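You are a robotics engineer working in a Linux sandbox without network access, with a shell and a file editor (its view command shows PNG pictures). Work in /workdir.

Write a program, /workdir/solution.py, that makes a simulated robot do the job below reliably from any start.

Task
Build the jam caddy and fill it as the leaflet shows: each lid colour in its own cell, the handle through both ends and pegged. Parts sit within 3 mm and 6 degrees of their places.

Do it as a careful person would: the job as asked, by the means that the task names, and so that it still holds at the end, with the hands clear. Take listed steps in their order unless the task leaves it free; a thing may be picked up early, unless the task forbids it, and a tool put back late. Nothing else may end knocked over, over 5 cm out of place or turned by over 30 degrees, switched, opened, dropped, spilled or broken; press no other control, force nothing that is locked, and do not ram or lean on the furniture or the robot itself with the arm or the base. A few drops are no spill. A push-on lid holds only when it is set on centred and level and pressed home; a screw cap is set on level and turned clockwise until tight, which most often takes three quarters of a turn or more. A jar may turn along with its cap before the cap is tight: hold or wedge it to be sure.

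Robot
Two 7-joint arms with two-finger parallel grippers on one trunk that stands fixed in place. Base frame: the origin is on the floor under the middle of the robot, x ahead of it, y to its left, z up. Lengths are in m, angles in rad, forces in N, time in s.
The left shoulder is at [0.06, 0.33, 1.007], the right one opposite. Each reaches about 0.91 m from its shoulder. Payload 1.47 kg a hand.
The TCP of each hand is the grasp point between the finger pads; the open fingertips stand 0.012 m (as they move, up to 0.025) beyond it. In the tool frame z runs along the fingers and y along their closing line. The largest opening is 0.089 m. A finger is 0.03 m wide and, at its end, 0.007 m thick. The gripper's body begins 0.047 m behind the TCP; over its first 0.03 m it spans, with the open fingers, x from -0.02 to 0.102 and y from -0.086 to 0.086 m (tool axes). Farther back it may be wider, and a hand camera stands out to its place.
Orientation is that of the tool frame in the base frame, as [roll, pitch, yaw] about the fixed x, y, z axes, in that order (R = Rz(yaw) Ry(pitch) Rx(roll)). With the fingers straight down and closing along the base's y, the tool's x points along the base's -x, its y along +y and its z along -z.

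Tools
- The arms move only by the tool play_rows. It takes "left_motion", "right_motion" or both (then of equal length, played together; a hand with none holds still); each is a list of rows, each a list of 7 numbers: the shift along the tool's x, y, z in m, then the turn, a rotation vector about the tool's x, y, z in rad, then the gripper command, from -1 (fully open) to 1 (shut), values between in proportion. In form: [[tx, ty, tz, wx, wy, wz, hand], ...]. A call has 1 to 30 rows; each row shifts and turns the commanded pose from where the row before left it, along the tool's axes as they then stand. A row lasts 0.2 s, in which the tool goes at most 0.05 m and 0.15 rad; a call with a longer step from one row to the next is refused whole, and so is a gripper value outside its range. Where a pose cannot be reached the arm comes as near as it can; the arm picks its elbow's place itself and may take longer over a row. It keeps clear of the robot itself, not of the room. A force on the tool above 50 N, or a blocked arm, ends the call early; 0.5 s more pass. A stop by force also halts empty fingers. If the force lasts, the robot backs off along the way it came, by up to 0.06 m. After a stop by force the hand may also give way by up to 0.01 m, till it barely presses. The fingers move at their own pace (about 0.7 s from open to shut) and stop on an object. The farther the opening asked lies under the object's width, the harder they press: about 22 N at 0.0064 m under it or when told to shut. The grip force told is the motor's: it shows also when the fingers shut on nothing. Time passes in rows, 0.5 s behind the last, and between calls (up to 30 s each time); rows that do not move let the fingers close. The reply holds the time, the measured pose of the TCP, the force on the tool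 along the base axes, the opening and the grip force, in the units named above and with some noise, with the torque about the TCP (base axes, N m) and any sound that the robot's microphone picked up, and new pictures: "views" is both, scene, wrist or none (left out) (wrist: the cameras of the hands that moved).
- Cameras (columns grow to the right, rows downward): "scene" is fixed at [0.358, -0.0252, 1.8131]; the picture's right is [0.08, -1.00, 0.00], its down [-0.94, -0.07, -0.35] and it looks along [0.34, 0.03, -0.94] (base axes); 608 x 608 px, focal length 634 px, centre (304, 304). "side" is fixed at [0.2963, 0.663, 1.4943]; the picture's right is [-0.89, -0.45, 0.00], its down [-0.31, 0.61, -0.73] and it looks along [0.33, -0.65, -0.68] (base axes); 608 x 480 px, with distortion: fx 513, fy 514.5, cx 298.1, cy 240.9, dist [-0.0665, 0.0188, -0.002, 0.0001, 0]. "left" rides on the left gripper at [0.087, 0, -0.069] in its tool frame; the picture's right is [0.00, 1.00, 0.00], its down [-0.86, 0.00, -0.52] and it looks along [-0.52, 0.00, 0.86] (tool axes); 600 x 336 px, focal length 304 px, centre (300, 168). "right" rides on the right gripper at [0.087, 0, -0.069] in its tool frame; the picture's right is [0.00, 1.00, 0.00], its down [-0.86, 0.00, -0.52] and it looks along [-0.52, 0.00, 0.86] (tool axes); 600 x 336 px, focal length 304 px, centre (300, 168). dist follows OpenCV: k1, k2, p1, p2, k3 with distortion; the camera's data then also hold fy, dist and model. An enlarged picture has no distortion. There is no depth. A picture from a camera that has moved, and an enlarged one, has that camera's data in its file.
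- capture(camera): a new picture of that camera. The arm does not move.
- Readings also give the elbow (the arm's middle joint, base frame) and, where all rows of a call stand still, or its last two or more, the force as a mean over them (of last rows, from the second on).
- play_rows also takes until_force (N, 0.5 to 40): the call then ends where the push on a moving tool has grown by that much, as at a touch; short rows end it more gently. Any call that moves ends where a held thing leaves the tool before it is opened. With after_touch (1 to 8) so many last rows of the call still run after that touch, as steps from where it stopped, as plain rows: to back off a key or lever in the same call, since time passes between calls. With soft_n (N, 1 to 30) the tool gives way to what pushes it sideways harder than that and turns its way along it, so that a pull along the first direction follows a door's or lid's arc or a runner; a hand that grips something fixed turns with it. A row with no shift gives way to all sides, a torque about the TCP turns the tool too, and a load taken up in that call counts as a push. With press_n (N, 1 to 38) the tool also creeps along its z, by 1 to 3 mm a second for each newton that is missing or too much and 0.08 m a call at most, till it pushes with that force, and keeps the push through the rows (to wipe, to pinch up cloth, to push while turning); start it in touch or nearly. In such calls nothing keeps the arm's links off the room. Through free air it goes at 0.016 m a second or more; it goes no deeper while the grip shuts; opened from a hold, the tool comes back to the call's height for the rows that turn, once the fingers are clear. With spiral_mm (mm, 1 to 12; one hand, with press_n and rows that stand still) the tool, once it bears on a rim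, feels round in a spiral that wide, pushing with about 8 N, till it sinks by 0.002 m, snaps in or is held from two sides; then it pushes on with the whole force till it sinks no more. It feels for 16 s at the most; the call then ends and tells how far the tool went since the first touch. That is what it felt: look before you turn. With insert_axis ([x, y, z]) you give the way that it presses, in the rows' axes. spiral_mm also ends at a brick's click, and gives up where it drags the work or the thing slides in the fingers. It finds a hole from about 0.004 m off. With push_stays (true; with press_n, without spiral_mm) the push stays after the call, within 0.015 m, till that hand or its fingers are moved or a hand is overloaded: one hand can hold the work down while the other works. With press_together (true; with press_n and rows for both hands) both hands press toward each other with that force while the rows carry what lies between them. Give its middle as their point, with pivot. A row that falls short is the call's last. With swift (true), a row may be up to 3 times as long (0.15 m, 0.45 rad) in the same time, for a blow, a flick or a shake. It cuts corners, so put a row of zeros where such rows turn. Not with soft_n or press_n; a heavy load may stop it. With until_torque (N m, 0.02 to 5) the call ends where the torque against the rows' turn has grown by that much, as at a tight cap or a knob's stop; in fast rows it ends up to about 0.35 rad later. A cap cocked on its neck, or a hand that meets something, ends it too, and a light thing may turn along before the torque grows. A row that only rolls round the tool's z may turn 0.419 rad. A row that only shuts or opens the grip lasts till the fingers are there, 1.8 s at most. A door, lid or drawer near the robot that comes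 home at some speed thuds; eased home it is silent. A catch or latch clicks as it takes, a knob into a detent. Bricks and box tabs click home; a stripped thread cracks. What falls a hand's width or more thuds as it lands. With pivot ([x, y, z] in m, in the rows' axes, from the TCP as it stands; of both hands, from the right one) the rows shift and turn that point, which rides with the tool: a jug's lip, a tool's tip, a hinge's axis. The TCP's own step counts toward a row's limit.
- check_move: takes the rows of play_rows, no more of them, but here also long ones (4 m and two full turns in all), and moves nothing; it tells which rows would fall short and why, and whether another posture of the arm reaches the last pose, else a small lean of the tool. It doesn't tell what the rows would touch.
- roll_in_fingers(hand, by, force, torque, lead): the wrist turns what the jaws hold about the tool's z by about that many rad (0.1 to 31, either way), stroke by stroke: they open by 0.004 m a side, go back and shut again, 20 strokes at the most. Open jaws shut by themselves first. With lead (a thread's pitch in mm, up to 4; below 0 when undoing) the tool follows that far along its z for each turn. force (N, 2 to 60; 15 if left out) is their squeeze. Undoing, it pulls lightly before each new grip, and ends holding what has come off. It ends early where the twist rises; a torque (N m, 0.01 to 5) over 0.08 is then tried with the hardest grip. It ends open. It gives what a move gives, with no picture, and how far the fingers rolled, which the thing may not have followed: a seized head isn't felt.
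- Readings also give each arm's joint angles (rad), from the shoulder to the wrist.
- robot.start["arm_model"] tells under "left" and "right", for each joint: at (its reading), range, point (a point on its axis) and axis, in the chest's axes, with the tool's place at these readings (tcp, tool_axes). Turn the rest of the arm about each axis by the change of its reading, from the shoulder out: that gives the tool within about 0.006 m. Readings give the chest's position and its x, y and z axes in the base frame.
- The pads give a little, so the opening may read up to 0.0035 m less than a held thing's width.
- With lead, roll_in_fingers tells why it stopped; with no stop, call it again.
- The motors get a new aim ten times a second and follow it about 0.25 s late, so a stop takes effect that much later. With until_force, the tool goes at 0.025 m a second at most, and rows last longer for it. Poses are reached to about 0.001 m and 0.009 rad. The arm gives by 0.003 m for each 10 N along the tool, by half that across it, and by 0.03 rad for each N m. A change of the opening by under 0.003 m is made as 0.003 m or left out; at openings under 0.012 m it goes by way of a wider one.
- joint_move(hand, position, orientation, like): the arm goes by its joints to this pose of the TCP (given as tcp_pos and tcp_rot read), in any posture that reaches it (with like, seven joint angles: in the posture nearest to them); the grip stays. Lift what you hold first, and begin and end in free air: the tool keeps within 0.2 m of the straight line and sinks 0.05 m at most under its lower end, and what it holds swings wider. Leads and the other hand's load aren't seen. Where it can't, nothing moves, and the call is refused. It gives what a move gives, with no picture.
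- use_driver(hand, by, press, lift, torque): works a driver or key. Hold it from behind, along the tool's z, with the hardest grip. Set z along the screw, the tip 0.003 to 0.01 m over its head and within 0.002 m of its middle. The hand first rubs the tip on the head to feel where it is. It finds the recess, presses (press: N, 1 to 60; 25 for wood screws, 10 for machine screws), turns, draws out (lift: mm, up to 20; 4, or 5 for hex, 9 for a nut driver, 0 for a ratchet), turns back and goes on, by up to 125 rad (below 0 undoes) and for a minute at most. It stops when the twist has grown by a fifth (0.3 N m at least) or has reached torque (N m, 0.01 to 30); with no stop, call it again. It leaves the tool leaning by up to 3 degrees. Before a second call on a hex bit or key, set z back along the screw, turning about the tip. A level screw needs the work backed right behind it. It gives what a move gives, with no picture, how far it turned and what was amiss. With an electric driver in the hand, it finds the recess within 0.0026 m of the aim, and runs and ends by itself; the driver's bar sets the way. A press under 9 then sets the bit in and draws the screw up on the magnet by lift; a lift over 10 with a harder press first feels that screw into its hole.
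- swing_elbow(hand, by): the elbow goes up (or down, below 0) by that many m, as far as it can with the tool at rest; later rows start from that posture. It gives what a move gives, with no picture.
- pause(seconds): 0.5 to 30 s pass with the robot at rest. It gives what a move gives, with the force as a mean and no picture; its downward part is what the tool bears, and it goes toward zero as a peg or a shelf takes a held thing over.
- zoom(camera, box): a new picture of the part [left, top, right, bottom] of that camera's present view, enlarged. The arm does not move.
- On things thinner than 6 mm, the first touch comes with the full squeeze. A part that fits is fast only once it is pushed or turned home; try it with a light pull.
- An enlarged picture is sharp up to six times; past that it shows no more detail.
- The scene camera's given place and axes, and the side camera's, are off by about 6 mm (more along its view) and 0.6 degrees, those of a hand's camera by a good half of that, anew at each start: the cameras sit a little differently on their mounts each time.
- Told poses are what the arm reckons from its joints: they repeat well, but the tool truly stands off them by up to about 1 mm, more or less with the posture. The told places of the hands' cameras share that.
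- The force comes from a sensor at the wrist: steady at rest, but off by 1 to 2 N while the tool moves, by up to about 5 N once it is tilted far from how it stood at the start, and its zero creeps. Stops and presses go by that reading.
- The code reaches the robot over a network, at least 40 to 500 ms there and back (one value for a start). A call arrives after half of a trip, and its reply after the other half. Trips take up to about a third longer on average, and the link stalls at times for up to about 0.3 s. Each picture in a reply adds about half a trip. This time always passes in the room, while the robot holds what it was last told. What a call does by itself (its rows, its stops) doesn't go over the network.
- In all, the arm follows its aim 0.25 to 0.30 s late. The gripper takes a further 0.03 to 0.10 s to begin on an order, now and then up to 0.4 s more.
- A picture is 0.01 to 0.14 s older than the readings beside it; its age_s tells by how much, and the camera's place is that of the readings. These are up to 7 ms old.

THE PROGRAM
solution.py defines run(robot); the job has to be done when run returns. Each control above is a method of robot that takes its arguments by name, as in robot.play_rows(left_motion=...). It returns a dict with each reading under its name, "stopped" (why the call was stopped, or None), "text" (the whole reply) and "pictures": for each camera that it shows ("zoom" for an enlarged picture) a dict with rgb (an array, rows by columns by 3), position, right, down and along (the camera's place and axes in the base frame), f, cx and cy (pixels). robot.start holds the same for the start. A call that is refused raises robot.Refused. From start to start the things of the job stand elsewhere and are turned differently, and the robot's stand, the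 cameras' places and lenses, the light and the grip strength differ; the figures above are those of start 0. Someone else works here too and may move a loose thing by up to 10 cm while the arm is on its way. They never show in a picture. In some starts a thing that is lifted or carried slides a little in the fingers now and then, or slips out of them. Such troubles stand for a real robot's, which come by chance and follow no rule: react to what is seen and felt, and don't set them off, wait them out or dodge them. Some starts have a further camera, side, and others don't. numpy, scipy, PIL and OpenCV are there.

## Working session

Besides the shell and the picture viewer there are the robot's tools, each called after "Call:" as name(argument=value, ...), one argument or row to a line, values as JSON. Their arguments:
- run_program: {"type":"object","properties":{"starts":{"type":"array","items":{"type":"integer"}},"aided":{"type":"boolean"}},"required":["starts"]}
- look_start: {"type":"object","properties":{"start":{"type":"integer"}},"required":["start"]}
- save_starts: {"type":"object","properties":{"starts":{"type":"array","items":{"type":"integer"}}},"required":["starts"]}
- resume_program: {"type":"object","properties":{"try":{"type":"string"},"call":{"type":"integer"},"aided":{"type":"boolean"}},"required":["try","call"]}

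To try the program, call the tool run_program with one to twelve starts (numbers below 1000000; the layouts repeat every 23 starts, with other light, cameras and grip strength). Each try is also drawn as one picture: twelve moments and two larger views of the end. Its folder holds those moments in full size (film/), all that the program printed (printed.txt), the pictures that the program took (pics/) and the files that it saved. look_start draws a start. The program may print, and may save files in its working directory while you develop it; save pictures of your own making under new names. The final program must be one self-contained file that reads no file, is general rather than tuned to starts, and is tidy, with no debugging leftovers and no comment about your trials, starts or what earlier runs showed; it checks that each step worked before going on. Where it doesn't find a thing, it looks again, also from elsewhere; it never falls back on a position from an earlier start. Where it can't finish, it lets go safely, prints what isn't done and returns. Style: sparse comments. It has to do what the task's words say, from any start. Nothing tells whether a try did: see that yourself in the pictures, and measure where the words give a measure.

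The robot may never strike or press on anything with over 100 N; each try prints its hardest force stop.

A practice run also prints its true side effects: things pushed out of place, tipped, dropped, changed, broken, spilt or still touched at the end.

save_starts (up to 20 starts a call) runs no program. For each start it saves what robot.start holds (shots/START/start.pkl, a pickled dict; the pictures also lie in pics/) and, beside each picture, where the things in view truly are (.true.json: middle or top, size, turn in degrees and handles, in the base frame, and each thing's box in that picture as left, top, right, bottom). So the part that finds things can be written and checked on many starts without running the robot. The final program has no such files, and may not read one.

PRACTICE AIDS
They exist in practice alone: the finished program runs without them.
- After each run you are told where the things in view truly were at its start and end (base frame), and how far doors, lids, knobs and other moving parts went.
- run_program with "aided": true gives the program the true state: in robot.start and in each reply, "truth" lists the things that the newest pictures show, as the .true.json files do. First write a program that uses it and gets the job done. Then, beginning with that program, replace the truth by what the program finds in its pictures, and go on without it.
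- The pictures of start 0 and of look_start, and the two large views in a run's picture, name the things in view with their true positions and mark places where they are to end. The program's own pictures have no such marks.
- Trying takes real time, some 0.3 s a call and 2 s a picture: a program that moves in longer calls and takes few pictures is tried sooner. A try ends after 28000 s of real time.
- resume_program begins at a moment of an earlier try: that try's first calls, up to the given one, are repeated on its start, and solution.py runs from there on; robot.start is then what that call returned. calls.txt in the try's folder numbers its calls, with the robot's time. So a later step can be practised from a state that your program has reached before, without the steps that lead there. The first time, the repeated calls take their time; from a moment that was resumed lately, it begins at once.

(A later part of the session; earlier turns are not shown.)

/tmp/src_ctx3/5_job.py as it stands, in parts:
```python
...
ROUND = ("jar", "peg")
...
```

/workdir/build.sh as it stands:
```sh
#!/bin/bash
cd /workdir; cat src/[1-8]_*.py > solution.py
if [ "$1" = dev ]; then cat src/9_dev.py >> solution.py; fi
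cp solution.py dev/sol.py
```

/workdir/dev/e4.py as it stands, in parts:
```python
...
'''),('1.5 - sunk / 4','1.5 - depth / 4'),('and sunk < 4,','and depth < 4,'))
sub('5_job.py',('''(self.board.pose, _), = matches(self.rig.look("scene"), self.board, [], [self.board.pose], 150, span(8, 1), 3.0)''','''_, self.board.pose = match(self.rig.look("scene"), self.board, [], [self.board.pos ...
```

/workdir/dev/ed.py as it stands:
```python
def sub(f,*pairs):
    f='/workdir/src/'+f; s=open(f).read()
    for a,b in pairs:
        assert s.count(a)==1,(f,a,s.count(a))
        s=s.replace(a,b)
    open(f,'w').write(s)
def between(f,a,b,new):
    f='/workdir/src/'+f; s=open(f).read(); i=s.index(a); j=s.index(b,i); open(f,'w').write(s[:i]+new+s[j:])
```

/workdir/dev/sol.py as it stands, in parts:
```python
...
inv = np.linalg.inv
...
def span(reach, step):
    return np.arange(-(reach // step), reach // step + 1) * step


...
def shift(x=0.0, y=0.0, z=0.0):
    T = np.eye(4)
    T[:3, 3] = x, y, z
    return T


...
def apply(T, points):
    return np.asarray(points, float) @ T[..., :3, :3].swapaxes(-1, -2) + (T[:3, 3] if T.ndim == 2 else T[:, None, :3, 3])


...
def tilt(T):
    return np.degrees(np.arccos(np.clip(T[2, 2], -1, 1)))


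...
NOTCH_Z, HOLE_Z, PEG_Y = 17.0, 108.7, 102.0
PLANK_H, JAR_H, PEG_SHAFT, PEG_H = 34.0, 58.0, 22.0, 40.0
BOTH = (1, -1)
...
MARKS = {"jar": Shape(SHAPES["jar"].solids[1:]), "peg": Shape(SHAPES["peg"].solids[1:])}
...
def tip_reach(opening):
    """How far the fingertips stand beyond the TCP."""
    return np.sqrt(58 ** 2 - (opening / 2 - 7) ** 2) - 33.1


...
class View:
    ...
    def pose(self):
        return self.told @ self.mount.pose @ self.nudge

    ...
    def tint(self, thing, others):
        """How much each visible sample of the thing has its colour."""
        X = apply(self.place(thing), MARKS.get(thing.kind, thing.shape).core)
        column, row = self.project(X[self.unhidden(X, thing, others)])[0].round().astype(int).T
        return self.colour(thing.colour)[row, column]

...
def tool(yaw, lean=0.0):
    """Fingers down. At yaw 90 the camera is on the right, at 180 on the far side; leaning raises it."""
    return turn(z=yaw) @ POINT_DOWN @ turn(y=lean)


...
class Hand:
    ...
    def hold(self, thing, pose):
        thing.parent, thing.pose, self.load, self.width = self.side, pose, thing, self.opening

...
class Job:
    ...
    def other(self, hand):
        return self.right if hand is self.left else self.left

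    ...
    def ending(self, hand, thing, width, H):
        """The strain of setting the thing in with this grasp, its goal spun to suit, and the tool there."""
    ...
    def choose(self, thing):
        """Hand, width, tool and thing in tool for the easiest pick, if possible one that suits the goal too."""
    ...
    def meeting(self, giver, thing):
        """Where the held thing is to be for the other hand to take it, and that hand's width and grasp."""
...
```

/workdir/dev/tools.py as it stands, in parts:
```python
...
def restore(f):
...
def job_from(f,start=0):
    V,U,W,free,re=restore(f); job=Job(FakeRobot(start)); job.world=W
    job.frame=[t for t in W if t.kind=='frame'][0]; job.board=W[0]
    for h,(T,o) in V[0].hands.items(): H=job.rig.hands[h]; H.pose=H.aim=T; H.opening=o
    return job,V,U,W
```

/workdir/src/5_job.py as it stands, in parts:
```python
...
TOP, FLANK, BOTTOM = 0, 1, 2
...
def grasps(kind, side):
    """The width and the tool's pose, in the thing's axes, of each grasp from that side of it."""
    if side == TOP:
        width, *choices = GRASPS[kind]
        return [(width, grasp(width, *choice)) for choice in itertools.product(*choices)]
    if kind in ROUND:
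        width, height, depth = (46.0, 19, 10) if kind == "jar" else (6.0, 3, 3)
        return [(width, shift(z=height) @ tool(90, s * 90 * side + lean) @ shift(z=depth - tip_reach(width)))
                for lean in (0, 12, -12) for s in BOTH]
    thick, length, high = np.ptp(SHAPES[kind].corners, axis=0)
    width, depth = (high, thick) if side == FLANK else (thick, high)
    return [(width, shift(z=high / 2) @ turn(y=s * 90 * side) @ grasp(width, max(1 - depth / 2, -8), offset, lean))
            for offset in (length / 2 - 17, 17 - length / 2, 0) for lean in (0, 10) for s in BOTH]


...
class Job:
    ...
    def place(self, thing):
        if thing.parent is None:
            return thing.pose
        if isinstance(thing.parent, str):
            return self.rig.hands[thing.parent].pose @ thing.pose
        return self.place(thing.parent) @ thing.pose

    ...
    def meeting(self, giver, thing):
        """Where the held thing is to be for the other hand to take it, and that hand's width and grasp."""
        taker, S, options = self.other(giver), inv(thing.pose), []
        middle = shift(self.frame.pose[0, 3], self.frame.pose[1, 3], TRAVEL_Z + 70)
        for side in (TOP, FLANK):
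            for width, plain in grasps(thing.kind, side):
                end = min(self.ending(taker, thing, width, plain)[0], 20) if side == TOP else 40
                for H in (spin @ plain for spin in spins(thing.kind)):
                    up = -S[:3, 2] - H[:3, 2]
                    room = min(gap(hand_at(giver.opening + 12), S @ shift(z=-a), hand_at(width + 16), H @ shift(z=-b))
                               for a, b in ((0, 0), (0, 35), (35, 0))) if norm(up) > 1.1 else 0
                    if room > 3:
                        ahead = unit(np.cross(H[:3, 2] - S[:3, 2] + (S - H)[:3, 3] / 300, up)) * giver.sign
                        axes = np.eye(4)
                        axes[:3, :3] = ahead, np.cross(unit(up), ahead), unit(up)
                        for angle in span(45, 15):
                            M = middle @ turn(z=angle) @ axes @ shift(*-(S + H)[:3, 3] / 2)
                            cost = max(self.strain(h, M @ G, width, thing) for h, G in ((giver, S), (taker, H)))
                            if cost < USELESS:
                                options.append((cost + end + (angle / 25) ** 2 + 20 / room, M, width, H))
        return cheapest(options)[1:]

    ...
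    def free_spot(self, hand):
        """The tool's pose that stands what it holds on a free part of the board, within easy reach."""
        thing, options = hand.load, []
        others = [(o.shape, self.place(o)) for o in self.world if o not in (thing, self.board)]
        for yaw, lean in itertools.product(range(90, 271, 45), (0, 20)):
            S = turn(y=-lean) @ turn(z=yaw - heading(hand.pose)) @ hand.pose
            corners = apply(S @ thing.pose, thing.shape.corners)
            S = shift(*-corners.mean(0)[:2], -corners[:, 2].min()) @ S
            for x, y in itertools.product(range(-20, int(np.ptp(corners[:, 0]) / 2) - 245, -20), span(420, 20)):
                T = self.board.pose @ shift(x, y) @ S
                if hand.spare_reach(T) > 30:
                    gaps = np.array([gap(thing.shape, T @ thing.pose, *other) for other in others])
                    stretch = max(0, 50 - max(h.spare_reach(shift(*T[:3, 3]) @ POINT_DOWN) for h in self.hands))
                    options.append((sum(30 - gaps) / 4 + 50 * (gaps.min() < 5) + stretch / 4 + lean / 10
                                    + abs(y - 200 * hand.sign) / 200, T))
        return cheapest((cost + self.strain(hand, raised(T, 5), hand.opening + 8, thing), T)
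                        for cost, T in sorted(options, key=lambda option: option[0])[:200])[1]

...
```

```bash
cd /workdir; cat src/2_vision.py | sed -n 1,275p
```

```text
# ---------------------------------------------------------------- pictures

# Hue range and saturation range, after balancing on the cream board.
COLOURS = {
    "red": (-14, 13, 0.45, 1), "orange": (15, 40, 0.55, 1), "yellow": (46, 68, 0.42, 1),
    "green": (80, 130, 0.35, 1), "blue": (205, 245, 0.42, 1), "purple": (262, 315, 0.3, 1),
    "wood": (8, 42, 0.24, 1), "pine": (22, 56, 0.13, 0.68), "paint": (85, 175, 0.14, 1),
    "pink": (-14, 10, 0.25, 1), "brown": (8, 29, 0.15, 1), "cream": (-180, 180, 0, 0.16),
}
LIDS = ("red", "orange", "yellow", "green", "blue", "purple")
OPPONENT = np.array([[0.33, 0.33, 0.33], [1.2, -1.2, 0], [0.7, 0.7, -1.4]], np.float32).T


def sample(image, uv):
    return cv2.remap(image, uv.astype(np.float32), None, cv2.INTER_LINEAR, borderMode=cv2.BORDER_REPLICATE)


class View:
    """One picture, with where its camera and both hands stood."""

    def __init__(self, camera, picture, mount, hands, cream=(1.0, 0.89, 0.7)):
        self.camera, self.mount, self.hands = camera, mount, hands
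        self.rgb = np.asarray(picture["rgb"])[..., :3]
        self.told = shift(*np.asarray(picture["position"]) * 1000)
        axes = np.array([picture["right"], picture["down"], picture["along"]]).T
        self.told[:3, :3] = Rotation.from_matrix(axes).as_matrix()
        self.f, self.centre = picture["f"], np.array([picture["cx"], picture["cy"]]) - 0.5
        self.size = np.array(self.rgb.shape[1::-1])
        self.nudge, self.maps = np.eye(4), {}
        self.small = cv2.resize(self.rgb, None, fx=0.125, fy=0.125, interpolation=cv2.INTER_AREA) + 2.0
        self.grid = np.dstack(np.meshgrid(*(np.linspace(0, 1, n) for n in self.small.shape[1::-1])))
        x, y, _ = np.moveaxis(self.ground(self.grid * self.size, BOARD_Z), 2, 0)
        red, _, blue = np.moveaxis(self.small, 2, 0)
        self.pale = ((x > 500) & (x < 850) & (np.abs(y) < 520) & (self.small.min(2) > 50) & (red < 252)
                     & (blue > 0.5 * red) & (blue < 0.97 * red))
        self.cream = np.median((self.small / red[..., None])[self.pale], 0) if self.pale.mean() > 0.2 else cream
        self.gain = (np.mean(self.cream) / np.array(self.cream)).astype(np.float32)
        self.image = cv2.GaussianBlur(self.rgb.astype(np.float32), (0, 0), 0.7) * self.gain

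    @cached_property
    def tones(self):
        """The picture relative to the colour that the board has at each place in it."""
        u, v = 2 * self.grid.reshape(-1, 2).T - 1
        A, logs = np.c_[u * 0 + 1, u, v, u * u, u * v, v * v], np.log(self.small * self.gain).reshape(-1, 3)
        level = np.percentile(logs, 75)
        weight = use = 1.0 * (self.pale.ravel() & (np.ptp(logs, axis=1) < 0.2))
        for spread in (0.15, 0.1, 0.06):
            field = level + A @ np.linalg.solve(A.T @ (A * weight[:, None]) + np.diag([0.3, 1, 1, 2, 2, 2]),
                                                A.T @ ((logs - level) * weight[:, None]))
            weight = use / (1 + (np.abs(logs - field).max(1) / spread) ** 2) ** 2
        field = np.exp(field).reshape(self.small.shape).astype(np.float32)
        return (self.image + 2) / cv2.resize(field, self.rgb.shape[1::-1])

    @property
    def pose(self):
        return self.told @ self.mount.pose @ self.nudge

    def project(self, points):
        c = apply(inv(self.pose), points)
        depth = c[..., 2]
        return c[..., :2] / np.maximum(depth, 1.0)[..., None] * self.f + self.centre, depth

    def ground(self, uv, z):
        """Where the rays through these pixels meet the level z."""
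        T = self.pose
        uv = (np.asarray(uv, float) - self.centre) / self.f
        rays = np.concatenate([uv, np.ones_like(uv[..., :1])], axis=-1) @ T[:3, :3].T
        return T[:3, 3] + rays * ((z - T[2, 3]) / np.minimum(rays[..., 2:], -1e-3))

    def inside(self, uv, border=2):
        return ((uv >= border) & (uv <= self.size - 1 - border)).all(-1)

    def place(self, thing):
        if thing.parent is None:
            return thing.pose
        if isinstance(thing.parent, str):
            return self.hands[thing.parent][0] @ thing.pose
        return self.place(thing.parent) @ thing.pose

    def colour(self, name):
        """How much each pixel is of that colour, from 0 to 1."""
        if name not in self.maps:
            h0, h1, s0, s1 = COLOURS[name]
            hue, sat, value = cv2.split(cv2.cvtColor(self.tones, cv2.COLOR_RGB2HSV))
            off = np.abs(wrap(hue - (h0 + h1) / 2)) - (h1 - h0) / 2
            if name == "pine":
                sat = sat + 0.15 * np.log(value)
            self.maps[name] = (np.clip(1 - off / 6, 0, 1) * np.clip(0.5 + (sat - s0) / (0.8 * s0 + 1e-6), 0, 1)
                               * np.clip(1 - (sat - s1) / 0.1, 0, 1) * np.clip(value / 0.05 - 1, 0, 1))
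        return self.maps[name]

    def outlines(self, shape, T):
        """Each solid's outline in pixels."""
        out = []
        for solid in shape.solids:
            uv, depth = self.project(apply(T, solid))
            if depth.min() > 12:
                out.append(cv2.convexHull(uv.clip(-20000, 20000).astype(np.float32))[:, 0])
        return out

    def cover(self, placed, grow=0):
        mask = np.zeros(self.rgb.shape[:2], np.uint8)
        for shape, T in placed:
            for outline in self.outlines(shape, T):
                cv2.fillConvexPoly(mask, (outline * 8).round().astype(np.int32), 1, shift=3)
        return cv2.dilate(mask, np.ones((2 * grow + 1,) * 2, np.uint8)) > 0

    def hand_shapes(self):
        return [(hand_at(opening), T) for T, opening in self.hands.values()]

    def unhidden(self, X, thing, others):
        """Which of the thing's points are in the picture, with nothing else in front."""
        uv, depth = self.project(X)
        keep, eye = self.inside(uv, 5) & (depth > 30), self.pose[:3, 3]
        blockers = [(o.shape, self.place(o), -0.2 if o.parent is thing else 0.6) for o in others if o is not thing]
        for other, placed, margin in blockers + [(s, p, 1.2) for s, p in self.hand_shapes()]:
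            back = inv(placed)
            keep[keep] = ~other.hides(apply(back, X[keep]), apply(back, eye), margin)
        return keep

    def tint(self, thing, others):
        """How much each visible sample of the thing has its colour."""
        X = apply(self.place(thing), MARKS.get(thing.kind, thing.shape).core)
        column, row = self.project(X[self.unhidden(X, thing, others)])[0].round().astype(int).T
        return self.colour(thing.colour)[row, column]

    def edges(self, thing, others):
        """The thing's edge samples that show: indices, points, pixels, normals, pixels per mm and weights."""
        shape, T = thing.shape, self.place(thing)
        eye = apply(inv(T), self.pose[:3, 3])
        rays = eye - shape.points
        rays /= norm(rays, axis=1)[:, None]
        a, b = (rays * shape.n1).sum(1), (rays * shape.n2).sum(1)
        outline = a * b < 0
        k = np.flatnonzero((outline | (shape.sharp & (a > 0.1) & (b > 0.1)))
                           & (np.abs((rays * shape.tangents).sum(1)) < 0.96))
        k = k[~shape.hides(shape.points[k], eye, -0.2)]
        X = apply(T, shape.points[k])
        uv, depth = self.project(X)
        keep = self.unhidden(X, thing, others) & (X[:, 2] > BOARD_Z + 2.5)
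        k, X, uv, depth = k[keep], X[keep], uv[keep], depth[keep]
        along = self.project(X + 0.1 * shape.tangents[k] @ T[:3, :3].T)[0] - uv
        normals = np.c_[-along[:, 1], along[:, 0]] / norm(along, axis=1)[:, None]
        return k, X, uv, normals, self.f / depth, np.where(outline[k], 1.0, 0.5) * shape.weight[k]

    def nearest_edge(self, uv, normals, reach):
        """Offset along each normal to the best colour step within reach (pixels), and its contrast."""
        d = span(np.ceil(reach.max()) + 1.5, 0.5)
        tangents = np.c_[normals[:, 1], -normals[:, 0]]
        profile = 0
        for side in (-1.5, 0, 1.5):
            q = (uv[:, None] + normals[:, None] * d[:, None] + side * tangents[:, None]).astype(np.float32)
            profile = profile + cv2.remap(self.image, q[..., 0], q[..., 1], cv2.INTER_CUBIC,
                                          borderMode=cv2.BORDER_REPLICATE) / 3
        step = norm((profile[:, 2:] - profile[:, :-2]) @ OPPONENT, axis=2)
        contrast = step[:, 1:-1] / (profile[:, 2:-2].mean(2) + 25)
        peak = (step[:, 1:-1] >= step[:, 2:]) & (step[:, 1:-1] > step[:, :-2])
        d = d[2:-2]
        score = peak * np.minimum(contrast, 0.2 + 0.2 * contrast) * np.exp(-(d / reach[:, None]) ** 2)
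        k, i = score.argmax(1), np.arange(len(uv))
        a, b, c = step[i, k], step[i, k + 1], step[i, k + 2]
        found = (score[i, k] > 0) & (np.abs(d[k]) < 1.5 * reach)
        return (d[k] + 0.25 * (a - c) / np.minimum(a - 2 * b + c, -1e-6)) * found, contrast[i, k] * found


class Mount:
    """How a camera truly sits, against where it is told to be."""

    def __init__(self):
        self.pose = np.eye(4)


FINE = (2.5, 2, 1.5, 1.2, 0.9, 0.7, 0.6)
COARSE = (6, 5, 4, 3) + FINE


def fit(views, used, world, free, reaches=FINE):
    """Move the free things, mounts and views until the edges of the used things match the pictures.

    free maps each of them to the spread of its six degrees of freedom, in its own axes.
    Returns, for each used thing, the share of its edge samples that match and their whole weight.
    """
    slot = {key: slice(6 * i, 6 * i + 6) for i, key in enumerate(free)}
    field = {key: "nudge" if isinstance(key, View) else "pose" for key in free}
    first = {key: getattr(key, field[key]).copy() for key in free}
    stiffness = np.concatenate([1 / np.maximum(np.array(s, float), 1e-4) ** 2 for s in free.values()] or [[]])
    tally = {}

    def slopes(T, X, direction):
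        local, pull = apply(inv(T), X), direction @ T[:3, :3]
        return np.c_[pull, np.radians(np.cross(local, pull))]

    for reach in reaches:
        rows = []
        for view, thing in itertools.product(views, used):
            k, X, uv, normals, scale, weight = view.edges(thing, world)
            if len(k) < 4:
                continue
            window = np.maximum(reach * scale, 1.5)
            offset, contrast = view.nearest_edge(uv, normals, window)
            camera = view.pose
            across = np.c_[normals, -((uv - view.centre) / view.f * normals).sum(1)] @ camera[:3, :3].T
            J = np.zeros((len(k), len(stiffness)))
            link = thing
            while isinstance(link, Thing):
                if link in slot:
                    J[:, slot[link]] = slopes(view.place(link), X, across)
                link = link.parent
            for key in (view, view.mount):
                if key in slot:
                    J[:, slot[key]] = -slopes(camera, X, across)
            noise = 2.5 ** 2 * (0.2 ** 2 + (0.25 / scale) ** 2)
            rows.append((J, offset / scale, weight * np.clip(contrast / 0.12, 0, 1) ** 2 / noise,
                         0.45 * window / scale, contrast, weight, np.full(len(k), used.index(thing)),
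                         np.maximum(0.6, 0.8 / scale)))
        if not rows:
            return {thing: (0.0, 0) for thing in used}
        J, miss, trust, width, contrast, weight, owner, allowed = (np.concatenate(c) for c in zip(*rows))
        delta = np.zeros(len(stiffness))
        if free:
            drift = np.concatenate([untwist(inv(first[key]) @ getattr(key, field[key])) for key in free])
            for _ in range(6):
                w = trust / (1 + ((miss - J @ delta) / width) ** 2) ** 2
                delta = np.linalg.solve(J.T @ (J * w[:, None]) + np.diag(stiffness),
                                        J.T @ (w * miss) - stiffness * drift)
            for key in free:
                setattr(key, field[key], getattr(key, field[key]) @ twist(delta[slot[key]]))
        good = (np.abs(miss - J @ delta) < allowed) & (contrast > 0.05)
        for i, thing in enumerate(used):
            total = weight[owner == i].sum()
            tally[thing] = (weight[good & (owner == i)].sum() / max(total, 1e-6), total)
    return tally


def plainest(views, thing, world, poses):
    """The one of these poses, all near the thing's own in attitude, at which its edges show best."""
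    score = np.zeros(len(poses))
    for view in views:
        k, _, _, normals, scale, weight = view.edges(thing, world)
        every = slice(None, None, 1 + len(k) // 300)
        k, side, weight = k[every], (normals * np.maximum(scale, 1)[:, None])[every], weight[every] * every.step
        for i in range(0, len(poses) if len(k) else 0, 1000):
            placed = view.place(thing) @ inv(thing.pose) @ poses[i:i + 1000]
            uv = view.project(apply(placed, thing.shape.points[k]))[0]
            a, b = (sample(view.image, uv + s * side) for s in BOTH)
            contrast = norm((a - b) @ OPPONENT, axis=2) / ((a + b).mean(2) / 2 + 25)
            score[i:i + 1000] += np.minimum(contrast, 0.2) @ weight
    return poses[score.argmax()]


def scan(views, thing, world, *ranges):
    """The thing's pose, shifted and turned about its middle over these six ranges, whose edges show best."""
    moves = twist(np.array(list(itertools.product(*(np.atleast_1d(r) for r in ranges))), float))
    return plainest(views, thing, world, thing.pose @ about(thing.shape.middle, moves))


def tinted(views, thing, world):
    tint = np.concatenate([view.tint(thing, world) for view in views])
    return tint.sum() / (len(tint) + 2)


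def settle(views, thing, world, starts, spread):
    """Fit one thing from each start and keep the best. Returns the shares of its edges and colour that show."""
    results = []
    for thing.pose, reaches in starts:
        share, weight = fit(views, [thing], world, {thing: spread}, reaches)[thing]
        results.append((share * weight / (weight + 1), tinted(views, thing, world), thing.pose))
    share, tint, thing.pose = max(results, key=lambda r: r[0] + (1 if thing.kind == "peg" else 0.3) * r[1])
    return share, tint


def spot(view, shape, like, known, guess, reach, turns=(0,), cell=1.5):
    """Slide and turn the shape's outline over a colour map, near the guess.

    like is the map; known marks the pixels that count. Returns the score and pose of each peak, best first.
```

View /tmp/v.png

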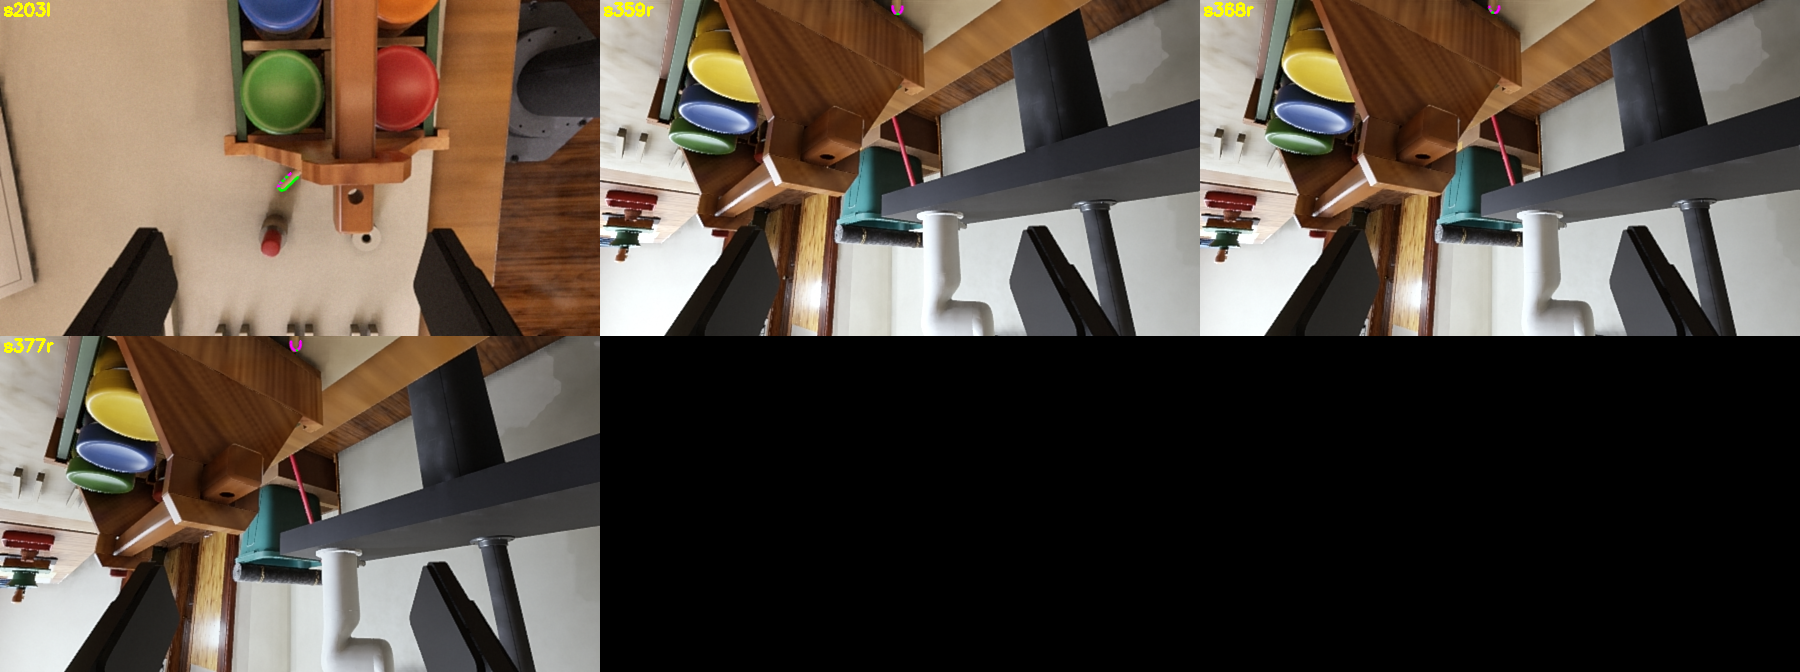

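```bash
cd /workdir/dev; cat > t72.py <<'E'
from tools import *
import glob,collections
R=collections.defaultdict(list)
for f in sorted(glob.glob('/workdir/runs/022_start9[2-5]/sight*.pkl')+glob.glob('/workdir/runs/023_start2[36]/sight*.pkl')):
    V,U,W,_,_=restore(f); t=U[0]
    R[t.kind+('' if tilt(t.pose)<1 else ' fallen')].append(len(V[0].tint(t,W))/len(MARKS.get(t.kind,t.shape).core))
for k,v in R.items(): print(k,len(v),np.sort(v)[:12].round(2))
E
python t72.py; cd ..; n=$(grep -n "^hand_over right peg" runs/023_start33/log.txt | sed -n 1p | cut -d: -f1); sed -n "$((n-8)),$((n+12))p" runs/023_start33/log.txt | cut -c1-150;  n=$(grep -n "^hand_over right peg" runs/023_start33/log.txt | sed -n 2p | cut -d: -f1); sed -n "$((n-6)),$((n+14))p" runs/023_start33/log.txt | cut -c1-150
```

```text
frame 27 [0.75 0.75 0.75 0.75 0.75 0.75 0.75 0.75 0.75 1.   1.   1.  ]
slat 26 [0.95 0.96 0.96 0.96 0.96 0.97 0.97 0.97 0.98 0.98 0.98 0.99]
long divider 12 [0.96 0.97 0.97 0.97 0.98 0.98 1.   1.   1.   1.   1.   1.  ]
short divider 24 [0.99 0.99 0.99 0.99 0.99 0.99 0.99 1.   1.   1.   1.   1.  ]
jar 84 [1. 1. 1. 1. 1. 1. 1. 1. 1. 1. 1. 1.]
handle 12 [0.33 0.33 0.33 0.35 0.35 0.37 0.37 0.37 0.5  0.51 0.51 0.55]
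peg 26 [1. 1. 1. 1. 1. 1. 1. 1. 1. 1. 1. 1.]
jar fallen 4 [1. 1. 1. 1.]
short divider fallen 2 [0.98 1.  ]
peg fallen 17 [0. 0. 0. 0. 0. 0. 0. 0. 0. 0. 0. 0.]
 sight220 peg r30 True 0.93 0.99 (694.1,-220.2,739.5 h52.07 t92.3) moved 0.2
  #687 play_ r (698.9,-223.7,837.8 h92.11 t176.4) w21.6 F[-0.05 -0.03  0.29] sp62 j7 1.5 ey-261   
  #688 play_ r (697.0,-224.2,796.2 h92.11 t176.4) w21.6 F[-0.1  0.2  0.4] sp68 j7 1.5 ey-258   
 sight221 peg r0 True 0.84 0.99 (694.2,-220.1,739.7 h52.38 t92.3) moved 0.4
  #690 play_ r (695.5,-224.2,761.2 h92.11 t176.4) w21.6 F[0.  0.1 0.2] sp71 j7 1.5 ey-256 6  
  #691 play_ r (695.4,-224.2,761.2 h92.11 t176.4) w5.6 F[0.06 0.11 0.12] sp71 j7 1.5 ey-256   
  #692 play_ r (695.2,-223.9,786.0 h92.11 t176.4) w5.6 F[-0.1  0.2  0. ] sp71 j7 1.5 ey-257 12  
  #693 play_ r (694.5,-224.6,836.1 h92.10 t176.5) w5.6 F[0.4 0.1 0.6] sp67 j7 1.5 ey-261   
hand_over right peg [call 693, 3209s]
  #694 play_ l (399.3,149.9,907.0 h90.22 t179.6) w88.8 F[-0.3 -0.4 -0.5] sp309 j7 -1.1 ey331   
  #695 play_ l (399.7,149.7,907.2 h90.39 t179.7) w88.8 F[-0.22 -0.38 -0.47] sp308 j7 -1.1 ey331   
  #696 joint l (400.4,150.0,849.7 h90.10 t179.8) w88.8 F[-0.3 -0.4 -0.5] sp326 j7 -1.1 ey316   
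  #697 play_ r (629.1,-109.0,936.3 h-141.40 t143.6) w5.6 F[ 0.7  0.1 -0.5] sp214 j7 -0.9 ey-315   
  #698 play_ r (610.5,-75.9,943.3 h-103.26 t132.3) w5.6 F[0.9 0.3 0.2] sp161 j7 -1.5 ey-337   
  #699 play_ l (400.1,149.9,849.5 h90.10 t179.9) w30.1 F[-0.31 -0.38 -0.48] sp327 j7 -1.1 ey316   
  #700 play_ l (608.5,47.9,1026.5 h159.01 t132.3) w30.1 F[-0.5 -0.5 -0.8] sp137 j7 -0.4 ey291   
 settle peg 0.94 0.99 d[ 2.18  0.61  2.2  -0.02 -1.97 -0.17]
  #704 play_ l (612.5,14.5,998.3 h158.64 t132.4) w30.1 F[-0.4 -0.3 -0.7] sp128 j7 -0.4 ey279   
  #705 play_ l (610.6,-18.1,968.1 h158.64 t132.3) w30.1 F[-0.7 -0.5 -0.7] sp129 j7 -0.5 ey266 4  
  #706 play_ l (610.4,-18.0,968.0 h158.75 t132.3) w13.6 F[ 0.04 -0.03 -0.66] sp129 j7 -0.5 ey266   
  #707 play_ r (610.1,-76.2,941.9 h-103.29 t132.2) w17.9 F[0.6  0.11 0.36] sp162 j7 -1.5 ey-337  stopped in row 1 (left hand): the held thing left the
  #738 play_ r (483.4,-173.2,788.2 h-106.45 t178.2) w21.6 F[-0.2 -0.2  0.9] sp266 j7 -0.9 ey-281   
 sight234 peg r0 True 0.89 0.99 (482.0,-177.1,731.3 h-22.06 t91.6) moved 0.2
  #740 play_ r (482.6,-173.5,753.0 h-106.45 t178.2) w21.6 F[-0.1 -0.1  0.5] sp268 j7 -0.9 ey-271 6  
  #741 play_ r (482.6,-173.6,752.9 h-106.45 t178.2) w5.6 F[-0.23 -0.16  0.56] sp268 j7 -0.9 ey-271   
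  #742 play_ r (483.1,-174.4,778.0 h-106.44 t178.2) w5.6 F[-0.1 -0.2  0.3] sp268 j7 -0.9 ey-279 12  
  #743 play_ r (482.9,-173.7,828.0 h-106.45 t178.2) w5.6 F[-0.2  0.   0.2] sp261 j7 -0.9 ey-292   
hand_over right peg [call 743, 3557s]
  #744 play_ l (399.0,150.0,908.5 h89.99 t179.8) w88.8 F[-0.3 -0.3 -0.5] sp308 j7 -1.1 ey333   
  #745 play_ l (399.3,149.8,908.6 h90.10 t179.8) w88.8 F[-0.2  -0.29 -0.49] sp307 j7 -1.1 ey333   
  #746 joint l (399.1,149.8,849.9 h90.10 t179.8) w88.8 F[-0.3 -0.3 -0.5] sp328 j7 -1.1 ey318   
  #747 play_ r (611.4,-75.5,942.1 h-103.51 t132.7) w5.6 F[ 0.7  0.  -0.1] sp159 j7 -1.6 ey-297   
  #748 play_ l (399.3,149.8,850.1 h90.10 t179.8) w29.6 F[-0.17 -0.31 -0.49] sp328 j7 -1.1 ey318   
  #749 play_ l (610.6,47.0,1025.0 h159.20 t132.4) w29.6 F[-0.4 -0.3 -0.9] sp134 j7 -0.4 ey291   
 settle peg 0.90 0.99 d[ 1.18 -0.3   1.43  0.14 -0.53 -0.02]
  #753 play_ l (610.7,16.0,995.0 h159.28 t132.2) w29.6 F[-0.1 -0.2 -0.7] sp134 j7 -0.4 ey280   
  #754 play_ l (609.8,-17.4,965.8 h159.28 t132.2) w29.6 F[ 0.  -0.2 -0.7] sp133 j7 -0.5 ey267 4  
  #755 play_ l (610.8,-15.4,967.0 h159.28 t132.2) w0.0 F[-0.01  1.05  0.69] sp134 j7 -0.5 ey267   
  #756 play_ l (609.9,-17.0,965.1 h159.28 t132.2) w30.1 F[-0.03  0.65  0.15] sp135 j7 -0.5 ey267   
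  #757 play_ l (611.3,50.1,1026.8 h159.39 t132.2) w30.1 F[-0.1 -0.4 -0.7] sp132 j7 -0.4 ey293   
  #758 play_ l (399.6,150.8,908.7 h89.82 t180.0) w30.1 F[ 0.  -0.2 -0.6] sp307 j7 -1.1 ey337   
  #759 joint l (399.8,149.5,850.2 h89.82 t180.0) w30.1 F[-0.2 -0.1 -0.5] sp327 j7 -1.1 ey319   
```

```bash
cd /workdir/runs/023_start33; ls pics | grep png | awk -F_ '$1>=700 && $1<=775' | tr '\n' ' '; grep -n "hand_over right peg" log.txt; n=$(grep -n "^hand_over right peg" log.txt | tail -1 | cut -d: -f1); sed -n "$((n+1)),$((n+14))p" log.txt | cut -c1-130; ls pics | wc -l; ls pics | tail -4
```

```text
704_right.png 707_right.png 723_zoom.png 724_zoom.png 725_zoom.png 727_right.png 729_right.png 731_right.png 733_right.png 740_right.png 743_right.png 756_left.png 757_right.png 758_zoom.png 847:hand_over right peg [call 693, 3209s]
898:hand_over right peg [call 743, 3557s]
921:hand_over right peg [call 764, 3688s]
941:hand_over right peg [call 782, 3829s]
961:hand_over right peg [call 800, 3958s]
1045:hand_over right peg [call 862, 4256s]
  #863 play_ r (629.0,-49.5,933.0 h133.55 t151.3) w5.6 F[-0.2 -0.4  0.7] sp51 j7 0.9 ey-241   
  #864 play_ r (609.0,-75.8,942.5 h89.84 t133.4) w5.6 F[ 0.8 -0.1  0.2] sp162 j7 1.2 ey-276   
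  #865 play_ l (399.7,150.2,849.6 h89.82 t179.7) w30.4 F[-0.22 -0.22 -0.76] sp327 j7 -1.1 ey319   
  #866 play_ l (610.3,48.0,1026.7 h90.08 t133.3) w30.4 F[-0.3 -0.5 -0.9] sp134 j7 -1.8 ey286   
 settle peg 0.89 0.83 d[-0.17 -3.38  3.98 -2.29 -0.58  0.25]
  #870 play_ l (609.2,14.2,996.3 h90.43 t131.5) w30.4 F[-0.2 -0.4 -0.8] sp141 j7 -1.8 ey276   
  #871 play_ l (609.3,-20.2,966.5 h90.43 t131.5) w30.4 F[-0.4 -0.4 -0.8] sp139 j7 -1.8 ey262 4  
  #872 play_ l (609.7,-19.4,966.9 h90.53 t131.3) w13.6 F[-0.28 -0.49 -0.75] sp140 j7 -1.8 ey263   
  #873 play_ r (609.9,-76.2,943.2 h89.86 t133.2) w17.9 F[0.75 0.11 0.29] sp160 j7 1.2 ey-276   
  #874 play_ r (609.6,-141.3,1004.3 h89.86 t133.2) w17.9 F[0.6 0.3 0.1] sp149 j7 1.2 ey-300   
  #875 play_ r (413.7,-149.2,915.5 h-101.68 t176.9) w17.9 F[-0.5 -0.1  0.6] sp283 j7 -0.8 ey-331   
  #876 play_ r (400.2,-149.7,909.1 h-90.39 t179.7) w17.9 F[-0.1  0.1  0.4] sp306 j7 -1.1 ey-342   
  #877 joint r (400.3,-150.0,849.9 h-89.99 t179.6) w17.9 F[-0.3 -0.3  0.6] sp325 j7 -1.1 ey-321   
  #878 play_ r (400.1,-150.0,850.0 h-89.87 t179.8) w88.8 F[-0.32 -0.21  0.41] sp326 j7 -1.1 ey-321   
560
962_zoom.json
962_zoom.png
963_zoom.json
963_zoom.png
```

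```bash
cd /workdir/runs/023_start33; ls pics | grep png | awk -F_ '$1>=685 && $1<=830' | tr '\n' ' '; grep -n -E "^ *(701|702|703|750|751|752)" calls.txt | cut -c1-100
```

```text
685_zoom.png 686_zoom.png 687_zoom.png 688_zoom.png 690_right.png 692_right.png 694_right.png 696_right.png 704_right.png 707_right.png 723_zoom.png 724_zoom.png 725_zoom.png 727_right.png 729_right.png 731_right.png 733_right.png 740_right.png 743_right.png 756_left.png 757_right.png 758_zoom.png 776_zoom.png 777_zoom.png 778_zoom.png 779_zoom.png 781_right.png 783_right.png 785_right.png 787_right.png 792_right.png 795_right.png 807_left.png 808_right.png 809_zoom.png 821_zoom.png 825_left.png 826_right.png 827_zoom.png 701:701 1300.1 s capture
702:702 1300.5 s capture
703:703 1300.9 s zoom
750:750 1411.9 s capture
751:751 1412.3 s capture
752:752 1412.7 s zoom
```

```bash
cd /workdir/runs/023_start33/pics; python -c "
import cv2,numpy as np
ims=[cv2.imread(f) for f in ['756_left.png','757_right.png','807_left.png','808_right.png']]
ims=[cv2.resize(i[60:336,120:480],None,fx=2,fy=2,interpolation=cv2.INTER_CUBIC) for i in ims]
cv2.imwrite('/tmp/v.png',np.vstack([np.hstack(ims[:2]),np.hstack(ims[2:])]))"
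```

```text
(no output)
```

View /tmp/v.png

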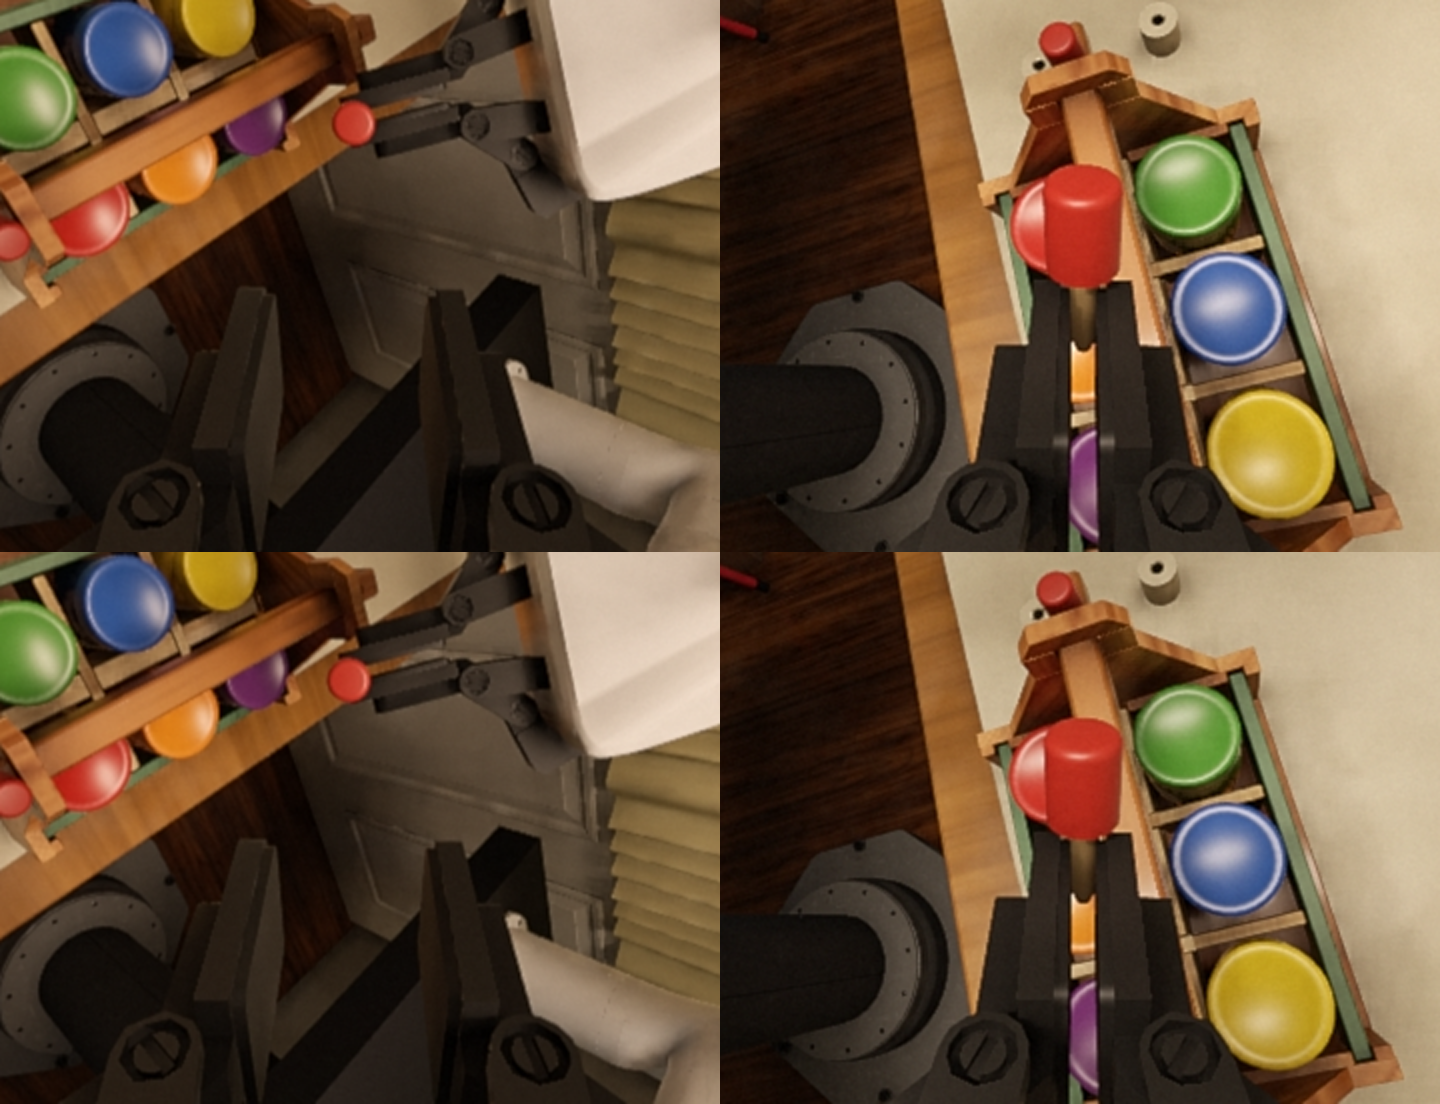

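```bash
cd /workdir/dev; cat t60.py | head -30; ls ../runs/023_start33/*.pkl | tail -25 | xargs -n1 basename | tr '\n' ' '
```

```text
from tools import *
for run,f in (('020_start69',46),('020_start57',46),('020_start71',47),('020_start61',44)):
    job,V,U,W=job_from(f'/workdir/runs/{run}/fit0{f}.pkl')
    bar=[t for t in W if t.kind=='handle'][0]; pegs=sorted([t for t in W if t.kind=='peg'],key=lambda t:t.pose[0,3])
    bar.pose=shift(z=HOLE_Z-8); bar.parent=job.frame
    for dy in (0,-77-job.frame.pose[1,3]+0):
      for t in W:
        if t.parent is None: t.pose=shift(dy and 15,dy)@t.pose
      for s,p in zip((1,-1),pegs):
        p.base,p.goal=bar,shift(0,s*PEG_Y,16-PEG_SHAFT)
        if p.parent is not None: continue
        hand,w,T,held=Job.choose(job,p); c,g,E=job.ending(hand,p,w,inv(held)); o=job.other(hand); P=job.post(o,p)
        print('@',run[-2:],job.frame.pose[:2,3].round(),s,hand.side,'pick',round(heading(T)),round(hand.spare_reach(T)),'end',p4(E),round(c,2),'sp',round(hand.spare_reach(E)),'held',held[:3,3].round(),'post',round(job.strain(o,P,OPEN),1),'room',round(min(gap(hand_at(OPEN),raised(E,z),hand_at(OPEN),P) for z in (0,50,110))))
sight109.pkl sight119.pkl sight120.pkl sight129.pkl sight130.pkl sight140.pkl sight141.pkl sight151.pkl sight152.pkl sight162.pkl sight163.pkl sight173.pkl sight174.pkl sight190.pkl sight191.pkl sight201.pkl sight202.pkl sight211.pkl sight212.pkl sight220.pkl sight221.pkl sight233.pkl sight234.pkl sight263.pkl sight264.pkl 
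```

```bash
cd /workdir/dev; cat > t73.py <<'E'
from tools import *
import sol
for run,f in (('023_start33','sight221'),('023_start33','sight234'),('023_start33','sight264'),('023_start26','sight203')):
  for s in (1,-1):
    job,V,U,W=job_from(f'/workdir/runs/{run}/{f}.pkl'); p=U[0]
    bar=[t for t in W if t.kind=='handle'][0]
    p.base,p.goal,p.home=bar,shift(0,s*PEG_Y,16-PEG_SHAFT),np.array([600,100,730])
    for t in list(W):
        if t.kind=='peg' and t.parent is bar and t.pose[1,3]*s>0: W.remove(t)
    c=Job.choose(job,p)
    if not c: print(f,'no choice'); continue
    hand,w,T,held=c; hand.opening=hand.width=w; hand.hold(p,held)
    m=job.meeting(hand,p)
    if m:
        M,width,H=m; tk=job.other(hand); tip=H@shift(z=tip_reach(width))
        print('@',f,s,hand.side,'giver: peg foot in tip axes',apply(inv(inv(held)@shift(z=tip_reach(6))),[(0,0,0),(0,0,22)]).round(0).tolist(),'taker: head bottom/top',apply(inv(tip),[(0,0,22),(0,0,40)]).round(0).tolist(),'end',round(job.ending(tk,p,width,H)[0],1))
E
python t73.py | grep -E "@|no choice"
```

```text
@ sight221 1 right giver: peg foot in tip axes [[-3.0, 0.0, -3.0], [19.0, 0.0, -3.0]] taker: head bottom/top [[9.0, -0.0, 11.0], [13.0, -0.0, -7.0]] end 0.0
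@ sight221 -1 right giver: peg foot in tip axes [[-3.0, 0.0, -3.0], [19.0, 0.0, -3.0]] taker: head bottom/top [[7.0, -0.0, 13.0], [13.0, -0.0, -4.0]] end 0.0
@ sight234 1 right giver: peg foot in tip axes [[-3.0, 0.0, -3.0], [19.0, 0.0, -3.0]] taker: head bottom/top [[9.0, -0.0, 11.0], [13.0, -0.0, -7.0]] end 0.0
@ sight234 -1 right giver: peg foot in tip axes [[-3.0, 0.0, -3.0], [19.0, 0.0, -3.0]] taker: head bottom/top [[7.0, -0.0, 13.0], [13.0, -0.0, -4.0]] end 0.0
@ sight264 1 right giver: peg foot in tip axes [[3.0, -0.0, -2.0], [-19.0, -0.0, -7.0]] taker: head bottom/top [[9.0, -0.0, 11.0], [13.0, -0.0, -7.0]] end 0.0
@ sight264 -1 right giver: peg foot in tip axes [[3.0, -0.0, -2.0], [-19.0, -0.0, -7.0]] taker: head bottom/top [[9.0, -0.0, 11.0], [13.0, -0.0, -7.0]] end 0.7
sight203 no choice
sight203 no choice
```

```bash
cd /workdir; python - <<'E'
import sys; sys.path.insert(0,'dev')
from ed import *
sub('5_job.py',
("""            for width, plain in grasps(thing.kind, side):
                end = min(self.ending(taker, thing, width, plain)[0], 20) if side == TOP else 40
""","""            for rank, (width, plain) in enumerate(grasps(thing.kind, side)):
                end = min(self.ending(taker, thing, width, plain)[0], 20) if side == TOP else 40
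                end += rank * (thing.kind == "peg")
"""),
("""        width, height, depth = (46.0, 19, 10) if kind == "jar" else (6.0, 3, 3)
        return [(width, shift(z=height) @ tool(90, s * 90 * side + lean) @ shift(z=depth - tip_reach(width)))
                for lean in (0, 12, -12) for s in BOTH]
""","""        width, height, depth = (46.0, 19, 10) if kind == "jar" else (6.0, 1, 4)
        return [(width, shift(z=height) @ tool(90, s * 90 + lean) @ shift(z=depth - tip_reach(width)))
                for lean in (0, 12, -12) for s in BOTH if side == FLANK]
"""),
("""        for yaw, lean in itertools.product(range(90, 271, 45), (0, 20)):
""","""        on_its_head = thing.kind in ROUND and tilt(self.place(thing)) > 135
        for yaw, lean in itertools.product(range(90, 271, 45), (40,) if on_its_head else (0, 20)):
"""),
("""span(420, 20)):
                T = self.board.pose @ shift(x, y) @ S
""","""range(0, 421, 20)):
                T = self.board.pose @ shift(x, y * hand.sign) @ S
"""),
("+ abs(y - 200 * hand.sign) / 200, T))","+ abs(y - 200) / 200, T))"),
('''        """The tool's pose that stands what it holds on a free part of the board, within easy reach."""''',
 '''        """The tool's pose that stands what it holds on a free part of the board, or tips it off its head there."""'''),
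)
E
./build.sh dev; cd dev; python t73.py | grep -E "@|no choice"; cat t66.py | head -30
```

```text
@ sight221 1 right giver: peg foot in tip axes [[-1.0, 0.0, -4.0], [21.0, 0.0, -4.0]] taker: head bottom/top [[-2.0, -0.0, 7.0], [4.0, 0.0, -10.0]] end 1.3
@ sight221 -1 right giver: peg foot in tip axes [[-1.0, 0.0, -4.0], [21.0, 0.0, -4.0]] taker: head bottom/top [[3.0, -0.0, 9.0], [9.0, -0.0, -8.0]] end 3.0
@ sight234 1 right giver: peg foot in tip axes [[-1.0, 0.0, -4.0], [21.0, 0.0, -4.0]] taker: head bottom/top [[-2.0, -0.0, 7.0], [4.0, 0.0, -10.0]] end 1.3
@ sight234 -1 right giver: peg foot in tip axes [[-1.0, 0.0, -4.0], [21.0, 0.0, -4.0]] taker: head bottom/top [[3.0, -0.0, 9.0], [9.0, -0.0, -8.0]] end 3.0
@ sight264 1 right giver: peg foot in tip axes [[1.0, -0.0, -4.0], [-21.0, -0.0, -8.0]] taker: head bottom/top [[-2.0, 0.0, 7.0], [4.0, 0.0, -10.0]] end 1.4
@ sight264 -1 right giver: peg foot in tip axes [[1.0, -0.0, -4.0], [-21.0, -0.0, -8.0]] taker: head bottom/top [[3.0, -0.0, 9.0], [9.0, -0.0, -8.0]] end 3.5
sight203 no choice
sight203 no choice
from tools import *
import sol,time; sol.QUIET[0]=9
f='/workdir/runs/022_start82/carve054.pkl'
job,V,U,W=job_from(f); px=pickle.load(open(f,'rb'))['pixels']; t=U[0]; W.remove(t)
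sol._recognise(V,t,W,px); W.append(t); P=t.pose
h,w,T,held=job.choose_anyhow(t)
for h in job.hands:
  for a in (0,180):
    t.parent=None; t.pose=P; S=T@turn(z=a); h.pose=h.aim=S; h.opening=w; h.hold(t,inv(S)@P); t0=time.time()
    S=job.free_spot(h); print('@',h.side,p4(S),round(job.clearance(t.shape,raised(S@t.pose,20),t),1),round(job.strain(h,raised(S,5),w+8,t),1),round(time.time()-t0),apply(S@t.pose,t.shape.corners)[:,[0,1,2]].min(0).round(),apply(S@t.pose,t.shape.corners).max(0).round()); h.load=None
print('@',job.frame.pose[:3,3],job.board.pose[:3,3])
```

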